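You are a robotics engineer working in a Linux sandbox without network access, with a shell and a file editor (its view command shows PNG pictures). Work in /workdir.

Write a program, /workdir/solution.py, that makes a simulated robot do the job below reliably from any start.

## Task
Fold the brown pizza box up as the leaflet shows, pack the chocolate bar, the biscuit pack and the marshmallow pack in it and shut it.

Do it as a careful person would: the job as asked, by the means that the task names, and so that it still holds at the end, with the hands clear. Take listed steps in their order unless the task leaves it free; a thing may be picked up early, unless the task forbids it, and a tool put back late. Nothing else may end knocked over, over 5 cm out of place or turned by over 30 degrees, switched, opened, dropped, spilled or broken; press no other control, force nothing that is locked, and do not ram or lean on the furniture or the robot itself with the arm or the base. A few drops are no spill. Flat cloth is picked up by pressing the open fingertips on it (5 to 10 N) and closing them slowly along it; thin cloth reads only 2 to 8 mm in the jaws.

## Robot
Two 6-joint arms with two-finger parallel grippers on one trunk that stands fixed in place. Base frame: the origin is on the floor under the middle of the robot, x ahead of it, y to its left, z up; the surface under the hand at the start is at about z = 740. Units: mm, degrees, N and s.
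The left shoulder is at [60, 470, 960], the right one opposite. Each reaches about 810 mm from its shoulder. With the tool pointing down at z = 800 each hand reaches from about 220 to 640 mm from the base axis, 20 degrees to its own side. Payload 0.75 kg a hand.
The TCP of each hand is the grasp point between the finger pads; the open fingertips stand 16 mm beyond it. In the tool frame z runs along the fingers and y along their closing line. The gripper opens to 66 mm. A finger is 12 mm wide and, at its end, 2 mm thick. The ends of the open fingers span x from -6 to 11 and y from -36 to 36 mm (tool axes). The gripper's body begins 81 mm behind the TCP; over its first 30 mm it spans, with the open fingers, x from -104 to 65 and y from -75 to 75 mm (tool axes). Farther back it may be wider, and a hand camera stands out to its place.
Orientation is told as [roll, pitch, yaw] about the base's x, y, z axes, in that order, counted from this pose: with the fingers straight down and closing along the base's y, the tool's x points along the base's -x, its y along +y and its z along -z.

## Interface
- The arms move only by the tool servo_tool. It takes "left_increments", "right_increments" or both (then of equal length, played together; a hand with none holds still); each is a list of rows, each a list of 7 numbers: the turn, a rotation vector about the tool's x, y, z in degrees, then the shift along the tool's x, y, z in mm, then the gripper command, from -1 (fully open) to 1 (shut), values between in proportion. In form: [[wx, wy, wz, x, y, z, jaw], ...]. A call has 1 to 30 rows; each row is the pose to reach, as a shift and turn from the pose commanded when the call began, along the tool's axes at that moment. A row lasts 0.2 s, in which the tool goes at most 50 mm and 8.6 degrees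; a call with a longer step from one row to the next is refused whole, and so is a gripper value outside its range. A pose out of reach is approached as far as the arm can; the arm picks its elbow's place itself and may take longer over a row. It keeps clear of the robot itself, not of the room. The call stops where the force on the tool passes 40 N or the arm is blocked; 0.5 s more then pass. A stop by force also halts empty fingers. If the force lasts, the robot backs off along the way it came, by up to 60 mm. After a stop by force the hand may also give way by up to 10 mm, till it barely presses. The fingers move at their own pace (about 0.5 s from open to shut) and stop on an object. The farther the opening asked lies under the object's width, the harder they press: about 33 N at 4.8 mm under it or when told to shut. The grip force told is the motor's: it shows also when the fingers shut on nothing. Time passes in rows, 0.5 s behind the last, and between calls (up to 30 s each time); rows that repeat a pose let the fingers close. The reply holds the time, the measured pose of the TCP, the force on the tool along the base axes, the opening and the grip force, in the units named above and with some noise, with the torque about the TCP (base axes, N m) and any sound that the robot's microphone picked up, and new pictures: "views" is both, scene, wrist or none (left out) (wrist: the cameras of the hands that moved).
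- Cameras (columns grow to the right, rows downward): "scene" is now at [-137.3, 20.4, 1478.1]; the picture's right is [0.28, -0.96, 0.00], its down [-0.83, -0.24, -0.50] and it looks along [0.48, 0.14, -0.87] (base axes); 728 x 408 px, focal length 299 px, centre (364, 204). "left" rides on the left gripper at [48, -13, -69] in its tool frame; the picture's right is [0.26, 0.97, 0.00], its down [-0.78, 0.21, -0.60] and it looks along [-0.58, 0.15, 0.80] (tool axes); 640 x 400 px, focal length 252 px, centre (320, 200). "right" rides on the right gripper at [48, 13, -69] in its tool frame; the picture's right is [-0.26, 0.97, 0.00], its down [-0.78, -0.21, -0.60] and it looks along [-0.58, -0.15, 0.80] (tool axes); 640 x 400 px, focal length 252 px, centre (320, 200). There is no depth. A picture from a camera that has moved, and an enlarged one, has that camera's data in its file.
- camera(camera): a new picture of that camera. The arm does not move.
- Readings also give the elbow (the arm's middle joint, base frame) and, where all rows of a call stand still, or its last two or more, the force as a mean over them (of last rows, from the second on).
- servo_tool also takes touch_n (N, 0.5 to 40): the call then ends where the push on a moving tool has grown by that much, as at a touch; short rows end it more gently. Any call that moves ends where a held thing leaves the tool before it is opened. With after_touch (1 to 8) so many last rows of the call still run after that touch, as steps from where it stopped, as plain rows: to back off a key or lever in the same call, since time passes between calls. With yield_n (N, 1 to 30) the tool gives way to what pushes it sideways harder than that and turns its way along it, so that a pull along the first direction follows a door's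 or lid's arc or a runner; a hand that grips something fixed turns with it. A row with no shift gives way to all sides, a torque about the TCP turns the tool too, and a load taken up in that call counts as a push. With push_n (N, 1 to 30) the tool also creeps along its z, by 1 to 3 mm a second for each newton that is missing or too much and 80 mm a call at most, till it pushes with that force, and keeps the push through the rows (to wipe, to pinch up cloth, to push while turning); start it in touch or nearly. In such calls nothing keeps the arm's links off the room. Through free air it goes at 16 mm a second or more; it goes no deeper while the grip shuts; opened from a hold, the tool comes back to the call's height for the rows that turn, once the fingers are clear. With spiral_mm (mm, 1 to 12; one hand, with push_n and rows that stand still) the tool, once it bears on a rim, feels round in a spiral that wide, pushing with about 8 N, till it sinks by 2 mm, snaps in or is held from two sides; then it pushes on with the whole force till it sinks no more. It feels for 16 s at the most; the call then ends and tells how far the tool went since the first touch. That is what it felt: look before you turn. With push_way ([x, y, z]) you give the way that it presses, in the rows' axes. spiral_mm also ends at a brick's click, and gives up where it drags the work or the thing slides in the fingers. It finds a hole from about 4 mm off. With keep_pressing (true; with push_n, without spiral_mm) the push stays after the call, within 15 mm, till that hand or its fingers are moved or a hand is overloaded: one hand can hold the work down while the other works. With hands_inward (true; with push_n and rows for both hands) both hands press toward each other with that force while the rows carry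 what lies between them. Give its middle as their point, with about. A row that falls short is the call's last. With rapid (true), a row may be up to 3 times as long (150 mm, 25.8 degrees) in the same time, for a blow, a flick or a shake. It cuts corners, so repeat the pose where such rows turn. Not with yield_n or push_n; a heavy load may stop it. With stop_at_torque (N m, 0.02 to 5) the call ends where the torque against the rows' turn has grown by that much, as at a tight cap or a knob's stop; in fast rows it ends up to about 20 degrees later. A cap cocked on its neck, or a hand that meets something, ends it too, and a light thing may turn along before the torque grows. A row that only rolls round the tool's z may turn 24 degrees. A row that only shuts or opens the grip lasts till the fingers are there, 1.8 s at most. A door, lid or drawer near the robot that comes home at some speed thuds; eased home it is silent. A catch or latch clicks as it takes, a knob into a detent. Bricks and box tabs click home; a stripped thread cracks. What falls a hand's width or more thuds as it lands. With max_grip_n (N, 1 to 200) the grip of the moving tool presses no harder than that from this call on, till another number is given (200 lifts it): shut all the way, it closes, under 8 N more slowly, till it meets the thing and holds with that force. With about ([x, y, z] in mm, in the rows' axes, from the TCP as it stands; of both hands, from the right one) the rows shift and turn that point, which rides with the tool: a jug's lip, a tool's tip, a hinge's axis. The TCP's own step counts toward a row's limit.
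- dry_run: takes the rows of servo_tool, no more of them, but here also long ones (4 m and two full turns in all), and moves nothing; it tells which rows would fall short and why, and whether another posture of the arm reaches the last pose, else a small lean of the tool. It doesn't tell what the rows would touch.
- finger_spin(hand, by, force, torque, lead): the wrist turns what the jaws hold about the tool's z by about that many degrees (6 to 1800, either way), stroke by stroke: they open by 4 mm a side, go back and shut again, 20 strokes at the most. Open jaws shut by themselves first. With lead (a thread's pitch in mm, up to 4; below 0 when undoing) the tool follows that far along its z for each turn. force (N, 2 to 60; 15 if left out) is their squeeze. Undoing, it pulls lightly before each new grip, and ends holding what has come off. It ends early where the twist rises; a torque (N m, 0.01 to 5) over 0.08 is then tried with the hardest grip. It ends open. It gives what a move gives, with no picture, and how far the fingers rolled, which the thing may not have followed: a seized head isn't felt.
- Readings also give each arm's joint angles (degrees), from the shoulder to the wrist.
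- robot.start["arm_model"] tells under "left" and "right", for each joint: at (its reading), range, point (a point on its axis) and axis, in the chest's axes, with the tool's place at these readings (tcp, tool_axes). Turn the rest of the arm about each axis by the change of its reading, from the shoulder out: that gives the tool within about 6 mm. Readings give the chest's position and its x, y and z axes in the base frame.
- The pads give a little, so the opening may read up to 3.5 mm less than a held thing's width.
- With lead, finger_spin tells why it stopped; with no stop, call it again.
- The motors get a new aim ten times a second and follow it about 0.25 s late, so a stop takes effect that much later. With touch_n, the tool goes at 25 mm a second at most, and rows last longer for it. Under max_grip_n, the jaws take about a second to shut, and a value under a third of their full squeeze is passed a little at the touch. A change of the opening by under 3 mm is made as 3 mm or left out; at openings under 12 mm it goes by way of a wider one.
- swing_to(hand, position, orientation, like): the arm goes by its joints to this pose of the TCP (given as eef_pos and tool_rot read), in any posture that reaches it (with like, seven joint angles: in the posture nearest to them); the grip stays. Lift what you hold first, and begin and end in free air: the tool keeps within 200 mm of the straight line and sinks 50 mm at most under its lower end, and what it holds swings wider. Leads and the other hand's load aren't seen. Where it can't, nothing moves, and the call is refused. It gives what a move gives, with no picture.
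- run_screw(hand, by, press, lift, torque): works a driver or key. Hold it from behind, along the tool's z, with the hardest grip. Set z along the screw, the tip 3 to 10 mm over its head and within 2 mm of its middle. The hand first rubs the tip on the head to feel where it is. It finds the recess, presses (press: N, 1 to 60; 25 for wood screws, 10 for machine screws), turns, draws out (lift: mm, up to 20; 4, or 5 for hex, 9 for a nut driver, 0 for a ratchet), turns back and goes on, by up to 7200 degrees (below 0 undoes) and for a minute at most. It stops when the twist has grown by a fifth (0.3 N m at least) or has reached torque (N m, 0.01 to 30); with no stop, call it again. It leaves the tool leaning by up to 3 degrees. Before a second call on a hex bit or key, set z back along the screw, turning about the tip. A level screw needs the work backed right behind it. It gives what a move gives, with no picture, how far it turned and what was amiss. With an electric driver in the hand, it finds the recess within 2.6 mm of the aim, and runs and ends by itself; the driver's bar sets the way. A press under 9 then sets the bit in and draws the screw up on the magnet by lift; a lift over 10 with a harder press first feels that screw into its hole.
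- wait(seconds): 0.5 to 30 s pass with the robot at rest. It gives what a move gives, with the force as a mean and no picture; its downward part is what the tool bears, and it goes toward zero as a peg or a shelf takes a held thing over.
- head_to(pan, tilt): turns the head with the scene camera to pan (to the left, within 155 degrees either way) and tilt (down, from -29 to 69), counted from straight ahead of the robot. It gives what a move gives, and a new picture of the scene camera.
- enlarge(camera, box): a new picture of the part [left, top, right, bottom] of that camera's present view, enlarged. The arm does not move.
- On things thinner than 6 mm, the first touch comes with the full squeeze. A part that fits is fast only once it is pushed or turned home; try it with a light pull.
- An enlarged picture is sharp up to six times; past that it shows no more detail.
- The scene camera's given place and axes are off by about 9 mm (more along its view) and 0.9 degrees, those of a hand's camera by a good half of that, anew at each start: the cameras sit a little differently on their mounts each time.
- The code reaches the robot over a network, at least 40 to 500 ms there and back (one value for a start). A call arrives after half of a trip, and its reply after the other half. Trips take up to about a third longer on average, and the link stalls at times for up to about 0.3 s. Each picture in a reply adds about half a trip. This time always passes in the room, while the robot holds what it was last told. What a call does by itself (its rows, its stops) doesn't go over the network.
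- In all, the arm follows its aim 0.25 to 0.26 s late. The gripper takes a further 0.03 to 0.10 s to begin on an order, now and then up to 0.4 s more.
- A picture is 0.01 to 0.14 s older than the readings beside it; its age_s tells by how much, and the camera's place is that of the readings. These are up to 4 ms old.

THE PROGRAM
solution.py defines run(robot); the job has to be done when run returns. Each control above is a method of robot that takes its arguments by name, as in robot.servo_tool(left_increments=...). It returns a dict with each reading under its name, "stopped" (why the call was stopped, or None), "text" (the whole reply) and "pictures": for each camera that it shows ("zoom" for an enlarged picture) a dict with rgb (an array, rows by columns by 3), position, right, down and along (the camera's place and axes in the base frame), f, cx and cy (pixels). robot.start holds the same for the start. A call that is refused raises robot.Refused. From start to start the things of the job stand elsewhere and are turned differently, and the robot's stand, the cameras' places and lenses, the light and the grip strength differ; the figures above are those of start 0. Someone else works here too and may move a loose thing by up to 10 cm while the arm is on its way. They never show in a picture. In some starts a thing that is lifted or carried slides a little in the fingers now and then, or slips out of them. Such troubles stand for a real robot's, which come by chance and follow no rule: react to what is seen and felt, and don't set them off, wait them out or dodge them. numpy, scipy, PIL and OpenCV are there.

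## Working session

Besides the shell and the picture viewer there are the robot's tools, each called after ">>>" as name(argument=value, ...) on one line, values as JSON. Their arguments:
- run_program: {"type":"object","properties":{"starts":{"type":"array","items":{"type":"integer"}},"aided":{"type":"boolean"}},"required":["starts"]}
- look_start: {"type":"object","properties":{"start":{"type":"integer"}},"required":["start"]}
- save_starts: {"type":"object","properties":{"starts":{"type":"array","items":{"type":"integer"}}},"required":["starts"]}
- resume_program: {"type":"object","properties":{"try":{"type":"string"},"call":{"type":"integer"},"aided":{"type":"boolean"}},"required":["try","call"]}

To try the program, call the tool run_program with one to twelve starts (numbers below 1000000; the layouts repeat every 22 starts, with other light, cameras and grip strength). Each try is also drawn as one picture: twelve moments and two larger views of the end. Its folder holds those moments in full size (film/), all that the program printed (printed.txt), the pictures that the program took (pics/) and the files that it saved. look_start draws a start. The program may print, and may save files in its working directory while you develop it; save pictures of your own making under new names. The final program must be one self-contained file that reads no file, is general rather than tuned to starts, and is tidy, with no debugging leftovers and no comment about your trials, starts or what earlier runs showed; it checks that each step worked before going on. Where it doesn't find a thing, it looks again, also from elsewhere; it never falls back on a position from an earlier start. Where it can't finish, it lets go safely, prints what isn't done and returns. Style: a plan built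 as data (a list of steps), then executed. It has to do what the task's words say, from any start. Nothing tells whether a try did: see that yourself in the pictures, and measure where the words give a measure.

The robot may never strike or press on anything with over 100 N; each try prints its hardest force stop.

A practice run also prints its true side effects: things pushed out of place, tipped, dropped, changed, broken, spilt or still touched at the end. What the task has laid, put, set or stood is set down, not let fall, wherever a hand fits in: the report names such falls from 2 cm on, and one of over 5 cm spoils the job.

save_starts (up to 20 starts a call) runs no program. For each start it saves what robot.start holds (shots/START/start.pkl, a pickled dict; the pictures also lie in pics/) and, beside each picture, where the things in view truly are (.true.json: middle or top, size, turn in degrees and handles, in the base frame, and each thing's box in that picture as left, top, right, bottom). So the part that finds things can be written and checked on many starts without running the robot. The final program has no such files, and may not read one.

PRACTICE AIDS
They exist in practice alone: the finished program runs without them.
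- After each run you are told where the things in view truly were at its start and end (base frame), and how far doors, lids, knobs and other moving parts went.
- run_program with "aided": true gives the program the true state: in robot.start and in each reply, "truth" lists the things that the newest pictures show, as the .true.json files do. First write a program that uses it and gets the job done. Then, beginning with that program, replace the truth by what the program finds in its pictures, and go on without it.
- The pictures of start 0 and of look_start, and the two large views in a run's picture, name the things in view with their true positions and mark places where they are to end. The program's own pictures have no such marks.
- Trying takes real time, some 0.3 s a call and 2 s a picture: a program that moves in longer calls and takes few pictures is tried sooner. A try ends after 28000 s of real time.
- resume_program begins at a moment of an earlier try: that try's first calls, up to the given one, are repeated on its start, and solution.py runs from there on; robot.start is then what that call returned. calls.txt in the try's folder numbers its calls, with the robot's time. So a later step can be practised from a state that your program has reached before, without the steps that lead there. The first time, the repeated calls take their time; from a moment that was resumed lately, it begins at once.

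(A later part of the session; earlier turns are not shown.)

```bash
cd /workdir && ./L 065 190 | sed 's/inner 88~0.8. //; s/rbe 84~0.8. //; s/lbe 87~0.8. //' | grep -vE "glanced|closed|excess|bent 1[23]|pack |near \[|above|gripped|grasp|base|\[\["
```

```text
0 TEXT ['4.04 times; it has an f, cx and cy of its own']
347 == 2 near wing
350 drag r [-32 31 2] [34 31 1] F [0 -1 11] w 65.7 g 0.1
351 dragged [34.1 9.3 4.4] [9.5 -3.3 -0. ] [-8.2 -5.9 14. ]
352 dragged [34.1 9.3 4.4] [4.7 -4.5 -0. ] [-9.6 -4.2 14.4]
353 dragged [34.1 9.3 4.4] [2.4 -3.5 -0. ] [-9.6 -3.1 13.3]
356 dragged box [419. -45.2 178.5] 0.92 [418.0, -40.0, 742.0] 179.0 0 back 3~1/2 lid -4~1/-2 flap 54~1/52 lw 99~1/97
363 seat -1.7 -32 r [143 273 -1] [77 273 2] F [0 0 19] w 65.8 g 0.0 rw 0.9
365 rolled 47.0 49.5 r [117 272 31] [80 272 3] F [8 2 19] w 46.5 g 7.5 rw 48.0
367 pried box [418.6 -44.7 178.9] 0.89 [418.0, -40.0, 742.0] 179.0 0 back 1~1/2 lid -1~1/-1 flap 54~1/52 rw 20~1/20 lw 99~1/97
368 pinched r [88 271 33] [86 271 33] F [1 0 0] w 2.0 g 32.7 rw 87.2
372 bent 166 r [59 270 9] [52 270 3] F [3 0 22] w 9.0 g 10.5 rw 164.8
375 held r [59 270 9] [52 270 3] F [5 1 16] w 9.1 g 11.2 rw 164.7
379 bent 104 r [80 272 30] [78 272 30] F [-1 0 -1] w 1.8 g 31.5 rw 104.5
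382 ck2 box [419.5 -45.1 178.7] 0.91 [419.0, -40.0, 742.0] 179.0 0 back 1~1/1 lid -1~1/-1 flap 54~1/52 rw 96~4/98 lw 99~0/97
382 == 3 lift
382 hold [0. 0.5 -0.9] [0. 0.9 0.5] 16.403676928655273
385 hold l [-57 -1 2] [8 -2 2] F [0 1 18] w 65.5 g 0.1
388 wing r [85 246 27] [83 246 26] F [-1 0 1] w 2.2 g 13.8 rw 98.7 back 1.2 lid -1.3
391 up r [83 70 143] [81 71 143] F [6 10 -4] w 2.2 g 13.7 rw 99.6 back 84.8 lid 0.8
392 left r [89 176 150] [59 179 146] F [0 -1 -3] w 30.3 g 0.0 rw 97.9 back 27.5 lid -1.7
395 ck3 box [418.9 -45.8 178.3] 0.9 [418.0, -41.0, 742.0] 179.0 0 back 26~1/27 lid -1~1/-2 flap 54~0/52 rw 98~1/98 lw 99~0/97
395 == 4 choc
403 down l [-59 6 11] [-19 5 11] F [1 -2 0] w 39.8 g 7.0
406 packed [458. -46. -91.] [458.0, -46.0, 751.0] 0
406 ck4 box [419.3 -45.7 178.2] 0.9 [419.0, -40.0, 741.0] 179.0 0 back 26~1/27 lid -1~1/-2 flap 54~0/52 rw 98~1/98 lw 99~0/97
406 == 5 bisc
414 down l [-25 7 17] [16 7 16] F [4 -4 4] w 41.1 g 3.5
417 packed [424. -47. -92.] [424.0, -47.0, 754.0] 0
417 ck5 box [425. -48.8 177.8] 0.92 [424.0, -43.0, 741.0] 178.0 0 back 26~1/27 lid -1~1/-2 flap 54~0/52 rw 98~1/98 lw 99~0/97
417 == 6 marsh
425 down l [22 5 23] [65 5 23] F [6 -9 14] w 43.0 g 5.7
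428 packed [380. -48. 88.] [380.0, -48.0, 754.0] 0
428 ck6 box [426. -50.3 177.9] 0.92 [425.0, -45.0, 741.0] 178.0 0 back 26~1/26 lid -1~1/-2 flap 54~0/52 rw 98~1/98 lw 98~0/97
428 == 7 swing
431 style (62, -1) [25.6 -1. ]
436 over r [29 -35 99] [-37 -35 100] F [4 5 3] w 66.0 g 0.0 back 90.5 lid 69.2 flap 0.6 rw 97.8 lw 96.7
440 ck7 box [427.1 -48.8 177. ] 0.73 [427.0, -43.0, 741.0] 178.0 0 back 54~1/48 lid 30~2/38 flap 54~0/18 rw 98~1/98 lw 98~0/97
440 == 8 tuck
444 backed box [432.9 -27.9 176.7] 0.63 [432.0, -22.0, 741.0] 177.0 0 back 87~3/56 lid -1~4/37 flap 60~0/18 rw 98~1/98 lw 98~0/97
447 TEXT ['left hand out of reach, approached as far as the arm can: row 5 (row 5: joint 6 at its end (1 is at the shoulder); short by 7.0 mm and 1.0 degrees)']
448 folded l [2 -60 137] [2 -60 137] F [0 0 2] w 0.0 g 0.0 back 56.2 lid 36.7 flap 17.8 rw 97.8 lw 96.7
448 r [32 130 24] [-34 130 24] F [1 1 2] w 66.0 g 0.0
449 TEXT ['left hand out of reach, approached as far as the arm can: row 3 (row 3: joint 6 at its end (1 is at the shoulder); short by 6.0 mm and 1.0 degrees)']
450 in l [3 -65 121] [3 -65 121] F [0 0 1] w 0.0 g 0.0 back 56.2 lid 36.7 flap 17.8 rw 97.8 lw 96.7
450 r [32 130 24] [-34 130 24] F [1 1 2] w 66.0 g 0.1
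451 TEXT ['left hand out of reach, approached as far as the arm can: row 3 (row 3: joint 6 at its end (1 is at the shoulder); short by 8.0 mm and 0.0 degrees)']
452 off l [-1 -78 115] [-1 -78 115] F [-4 3 -2] w 0.0 g 0.0 back 56.2 lid 36.7 flap 17.8 rw 97.8 lw 96.7
453 TEXT ['left hand out of reach, approached as far as the arm can: row 2 (row 2: joint 6 at its end (1 is at the shoulder); short by 3.0 mm and 6.0 degrees)']
454 TEXT ['left hand out of reach, approached as far as the arm can: row 1 (row 1: joint 6 at its end (1 is at the shoulder); short by 1.0 mm and 6.0 degrees)']
459 pressed l [6 -76 44] [6 -76 44] F [-4 2 9] w 0.0 g 0.1 back 55.8 lid 36.6 flap 17.8 rw 97.8 lw 96.7
461 off l [0 -70 123] [0 -70 123] F [0 0 -3] w 0.0 g 0.1 back 55.5 lid 36.7 flap 17.8 rw 97.8 lw 96.7
466 ck8 box [433.4 -22.9 176.4] 0.58 [432.0, -18.0, 741.0] 177.0 0 back 89~5/48 lid -16~7/36 flap 90~3/18 rw 98~1/98 lw 98~0/97
```

```bash
cd /workdir && ls && wc -l src/*.py
```

```text
L
__pycache__
build.py
dev
mk.sh
pics
runs
shots
solution.py
src
start0
tmp
   48 src/a_head.py
   64 src/b_arm.py
   97 src/c_card.py
  285 src/d_eye.py
  129 src/e_move.py
  708 src/f_job.py
 1331 total
```

```bash
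cd /workdir && cat src/a_head.py src/b_arm.py src/c_card.py
```

```text
"""Folds a pizza box from its flat blank, packs three packs in it and shuts it.

Lengths are in mm, angles in degrees, forces in N. The box frame has its origin on the table under the
middle of the box's floor, Y toward the lid, X toward the box's right side and Z up.
"""
import re

import cv2
import numpy as np
from scipy.spatial.transform import Rotation

TABLE = 740.
HANDS = ('left', 'right')
X, Y, Z = np.eye(3)


class Failed(Exception):
    """A step could not be done."""


class Stopped(Failed):
    """A move ended early."""


def unit(v):
    return np.asarray(v, float) / np.linalg.norm(v)


def turn(vector):
    """The rotation matrix of a rotation vector."""
    return cv2.Rodrigues(np.radians(np.asarray(vector, float)))[0]


def turn_of(R):
    return np.degrees(Rotation.from_matrix(R).as_rotvec())


def frame(z, y):
    """Tool axes with the fingers along z, closing as nearly along y as that allows."""
    z = unit(z)
    y = unit(y - z * (y @ z))
    return np.c_[np.cross(y, z), y, z]


def wrap(angle):
    return (angle + 180) % 360 - 180


# ---------------------------------------------------------------------------------------------- arms

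SHOULDER = {'left': np.array([60., 470, 960]), 'right': np.array([60., -470, 960])}
PLATE = 170., 880.                                      # front edge and top of the plate that bears the arms
UPPER_ARM, FOREARM, HAND = 305.9, 300., 199.8
DOWN = np.diag([-1., 1, -1])
FLANGE = np.array([[0., 0, 1], [0, 1, 0], [-1, 0, 0]])
STIFFNESS = np.array([3.2, 7., 4.6, 1.1, 1.9, .6])      # N m per degree
PLAY = np.array([.13, .71, .37, .12, .16, .15])         # how far friction keeps each joint behind its aim
TIP_X, TIP_Z = 3.7, 16.5                                # middle of a fingertip's edge in the tool frame


def joints_of(hand, p, R):
    """Joint angles of the elbow-up posture."""
    W = p - HAND * R[:, 2] - SHOULDER[hand]
    D = min(np.linalg.norm(W), UPPER_ARM + FOREARM - 1)
    rise = np.arctan2(W[2], np.hypot(*W[:2])) + np.arccos((UPPER_ARM ** 2 + D * D - FOREARM ** 2) / (2 * UPPER_ARM * D))
    bend = np.arccos((D * D - UPPER_ARM ** 2 - FOREARM ** 2) / (2 * UPPER_ARM * FOREARM))
    q = np.degrees([np.arctan2(W[1], W[0]), -rise, bend])
    Q = (turn(Z * q[0]) @ turn(Y * (q[1] + q[2]))).T @ R @ FLANGE.T
    wrist = [np.arctan2(Q[1, 0], -Q[2, 0]), np.arccos(np.clip(Q[0, 0], -1, 1)), np.arctan2(Q[0, 1], Q[0, 2])]
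    return np.r_[q, np.degrees(wrist)]


def chain(hand, q):
    """The tool's place and axes, and a point and the axis of each joint."""
    p, R, points, axes = SHOULDER[hand], np.eye(3), [], []
    for angle, axis, length in zip(q, (Z, Y, Y, X, Y, X), (0, UPPER_ARM, FOREARM, 0, 0, HAND)):
        R = R @ turn(axis * angle)
        points.append(p)
        axes.append(R @ axis)
        p = p + length * R[:, 0]
    return p, R @ FLANGE, np.array(points), np.array(axes)


def block(low, high):
    return np.array([[x, y, z] for x in (low[0], high[0]) for y in (low[1], high[1]) for z in (low[2], high[2])], float)


def gripper_blocks(lens):
    return [block((-32, -75, -115), (28, 75, -81)), block((-32, -30, -230), (32, 30, -115)),
            block((-108, -24, -150), (-30, 24, -98)), block((30, lens - 12, -100), (66, lens + 12, -62))]


BLOCKS = {'left': gripper_blocks(-13), 'right': gripper_blocks(13)}
GRIPPER = {hand: np.vstack(BLOCKS[hand]) for hand in HANDS}
SKIN = {hand: np.vstack([(part[:, None] + part).reshape(-1, 3) / 2 for part in BLOCKS[hand]]) for hand in HANDS}


def arm_hulls(hand, q, width):
    """The arm as convex pieces, each given by its corners (base frame)."""
    p, R, points, _ = chain(hand, q)
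    parts = [np.vstack([block((-2, s * width / 2, 17), (9.5, s * (width / 2 + 1), 17)),
                        block((-26, s * width / 2, -81), (35, s * (width / 2 + 28), -45))]) for s in (-1, 1)]
    link = block((-38,) * 3, (38,) * 3)
    return ([part @ R.T + p for part in parts + BLOCKS[hand]]
            + [np.vstack([link + points[k], link + points[k + 1]]) for k in (1, 2)])


def read_pose(reply, hand):
    return (np.array(reply[hand + '_eef_pos'], float),
            Rotation.from_euler('xyz', reply[hand + '_tool_rot'], degrees=True).as_matrix() @ DOWN)


# ------------------------------------------------------------------------------------------ the blank

def mirror(points, sx=1, sy=1):
    return [(x * sx, y * sy) for x, y in points]


def across(*points):
    return list(points) + mirror(points[::-1], -1)


CARD = 3.
EAR = [(94.5, 93.2), (141.1, 93.2), (141.1, 132), (131.3, 152.4), (94.5, 152.4)]
WING = [(87.3, 151.5), (103.5, 161), (118.5, 177), (127, 192), (130.5, 207), (130.5, 306.5), (87.3, 323)]
TAB = [(34, -201), (67.5, -201), (66.5, -206), (35, -206)]
# Each panel: the panel it hangs on, a point of its crease, the way it lies from there, its flat outlines.
# The floor's angle is how far the tray is rocked up about the back wall's crease.
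PANELS = {
    'floor': (None, (0, 96.7), (0, -1), [across((93, -96.6), (93, 96.7))]),
    'front': ('floor', (0, -96.6), (0, -1), [across((93.5, -96.6), (93.5, -147.7))]),
    'rim': ('front', (0, -147.7), (0, -1), [across((89.5, -147.7), (89.5, -154.2))]),
    'inner': ('rim', (0, -154.2), (0, -1), [across((89.4, -154.2), (86.8, -202.3)), TAB, mirror(TAB, -1)]),
    'back': ('floor', (0, 96.7), (0, 1), [across((92.5, 96.7), (92.5, 147.5))]),
    'lid': ('back', (0, 147.5), (0, 1), [across((87.3, 147.5), (87.3, 331))]),
    'flap': ('lid', (0, 331), (0, 1), [across((83.2, 331), (71, 372.7))])}
for _sign, _side in ((1, 'right'), (-1, 'left')):
    PANELS[_side + ' side'] = ('floor', (91.5 * _sign, 0), (_sign, 0),
                               [mirror([(91.5, -93.2), (143, -93.2), (143, 93.2), (91.5, 93.2)], _sign)])
    PANELS[_side + ' front ear'] = (_side + ' side', (0, -93.2), (0, -1), [mirror(EAR, _sign, -1)])
    PANELS[_side + ' back ear'] = (_side + ' side', (0, 93.2), (0, 1), [mirror(EAR, _sign)])
    PANELS[_side + ' wing'] = ('lid', (87.3 * _sign, 0), (_sign, 0), [mirror(WING, _sign)])
NAMES = list(PANELS)
SWING = {name: (-60, 110) for name in NAMES if 'ear' in name} | {'lid': (-25, 95), 'back': (0, 95), 'front': (0, 95), 'rim': (0, 95)}
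OUTLINES = [(i, np.array(points, float)) for i, name in enumerate(NAMES) for points in PANELS[name][3]]


def panel_frames(angles):
    """For each panel, the rotation and shift from the flat blank to the box frame (angles: one a panel)."""
    R, t = {None: np.eye(3)}, {None: np.zeros(3)}
    for (name, (parent, crease, way, _)), angle in zip(PANELS.items(), angles):
        crease, fold = np.array([*crease, CARD / 2]), turn(np.array([way[1], -way[0], 0]) * angle)
        R[name], t[name] = R[parent] @ fold, R[parent] @ (crease - fold @ crease) + t[parent]
    return np.array([R[name] for name in NAMES]), np.array([t[name] for name in NAMES])


def card_hulls(frames):
    return [np.vstack([np.c_[points, np.full(len(points), z)] for z in (0, CARD)]) @ frames[0][i].T + frames[1][i]
            for i, points in OUTLINES]


def edge_samples(step=5.):
    """Points on the edges of both faces of each panel: their panels, flat places and edge directions."""
    rows = []
    for i, points in OUTLINES:
        for a, b in zip(points, np.roll(points, -1, 0)):
            count = max(1, int(np.linalg.norm(b - a) / step))
            rows += [[i, *(a + (k + .5) / count * (b - a)), z, *unit(b - a), 0] for k in range(count) for z in (0, CARD)]
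    rows = np.array(rows)
    return rows[:, 0].astype(int), rows[:, 1:4], rows[:, 4:]


EDGE_PANEL, EDGE_POINT, EDGE_WAY = edge_samples()


def place(frames, panels, points):
    return np.einsum('nij,nj->ni', frames[0][panels], points) + frames[1][panels]


def on_panel(name, point, angles):
    """Where a point of the flat blank lies when the creases named stand at these angles."""
    return place(panel_frames([angles.get(k, 0.) for k in NAMES]), [NAMES.index(name)], np.array([point], float))[0]


# Each pack: its length, width and height, and the range of its hue (blue over red, counted from the card's).
PACKS = {'chocolate bar': ((125, 40, 17), (.36, 9)), 'biscuit pack': ((125, 42, 22), (-9, .12)),
         'marshmallow pack': ((125, 44, 22), (.12, .36))}


def pack_hull(name, pose, height=0.):
    length, width, tall = PACKS[name][0]
    return block((-length / 2, -width / 2, 0), (length / 2, width / 2, tall)) @ turn(Z * pose[2]).T + [*pose[:2], TABLE + height]


def finger_samples():
    """Points on the outline of the open fingertips (tool frame), edge directions and points inside."""
    rows = []
    for s in (-1, 1):
        near, far = np.array([8.8, 33.3 * s, 17.]), np.array([-1.5, 33.3 * s, 17.])
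        for start, way, spots in ((near, far - near, np.linspace(.2, .8, 6)),
                                  (far, np.array([-.14, 0, -1]), np.linspace(2, 10, 5)),
                                  (near, np.array([.2, .46 * s, -1]), np.linspace(2, 14, 7))):
            rows += [[start + u * way, unit(way), (near + far) / 2 - 10 * Z] for u in spots]
    return np.array(rows).transpose(1, 0, 2)


FINGER_POINT, FINGER_WAY, FINGER_INSIDE = finger_samples()
```

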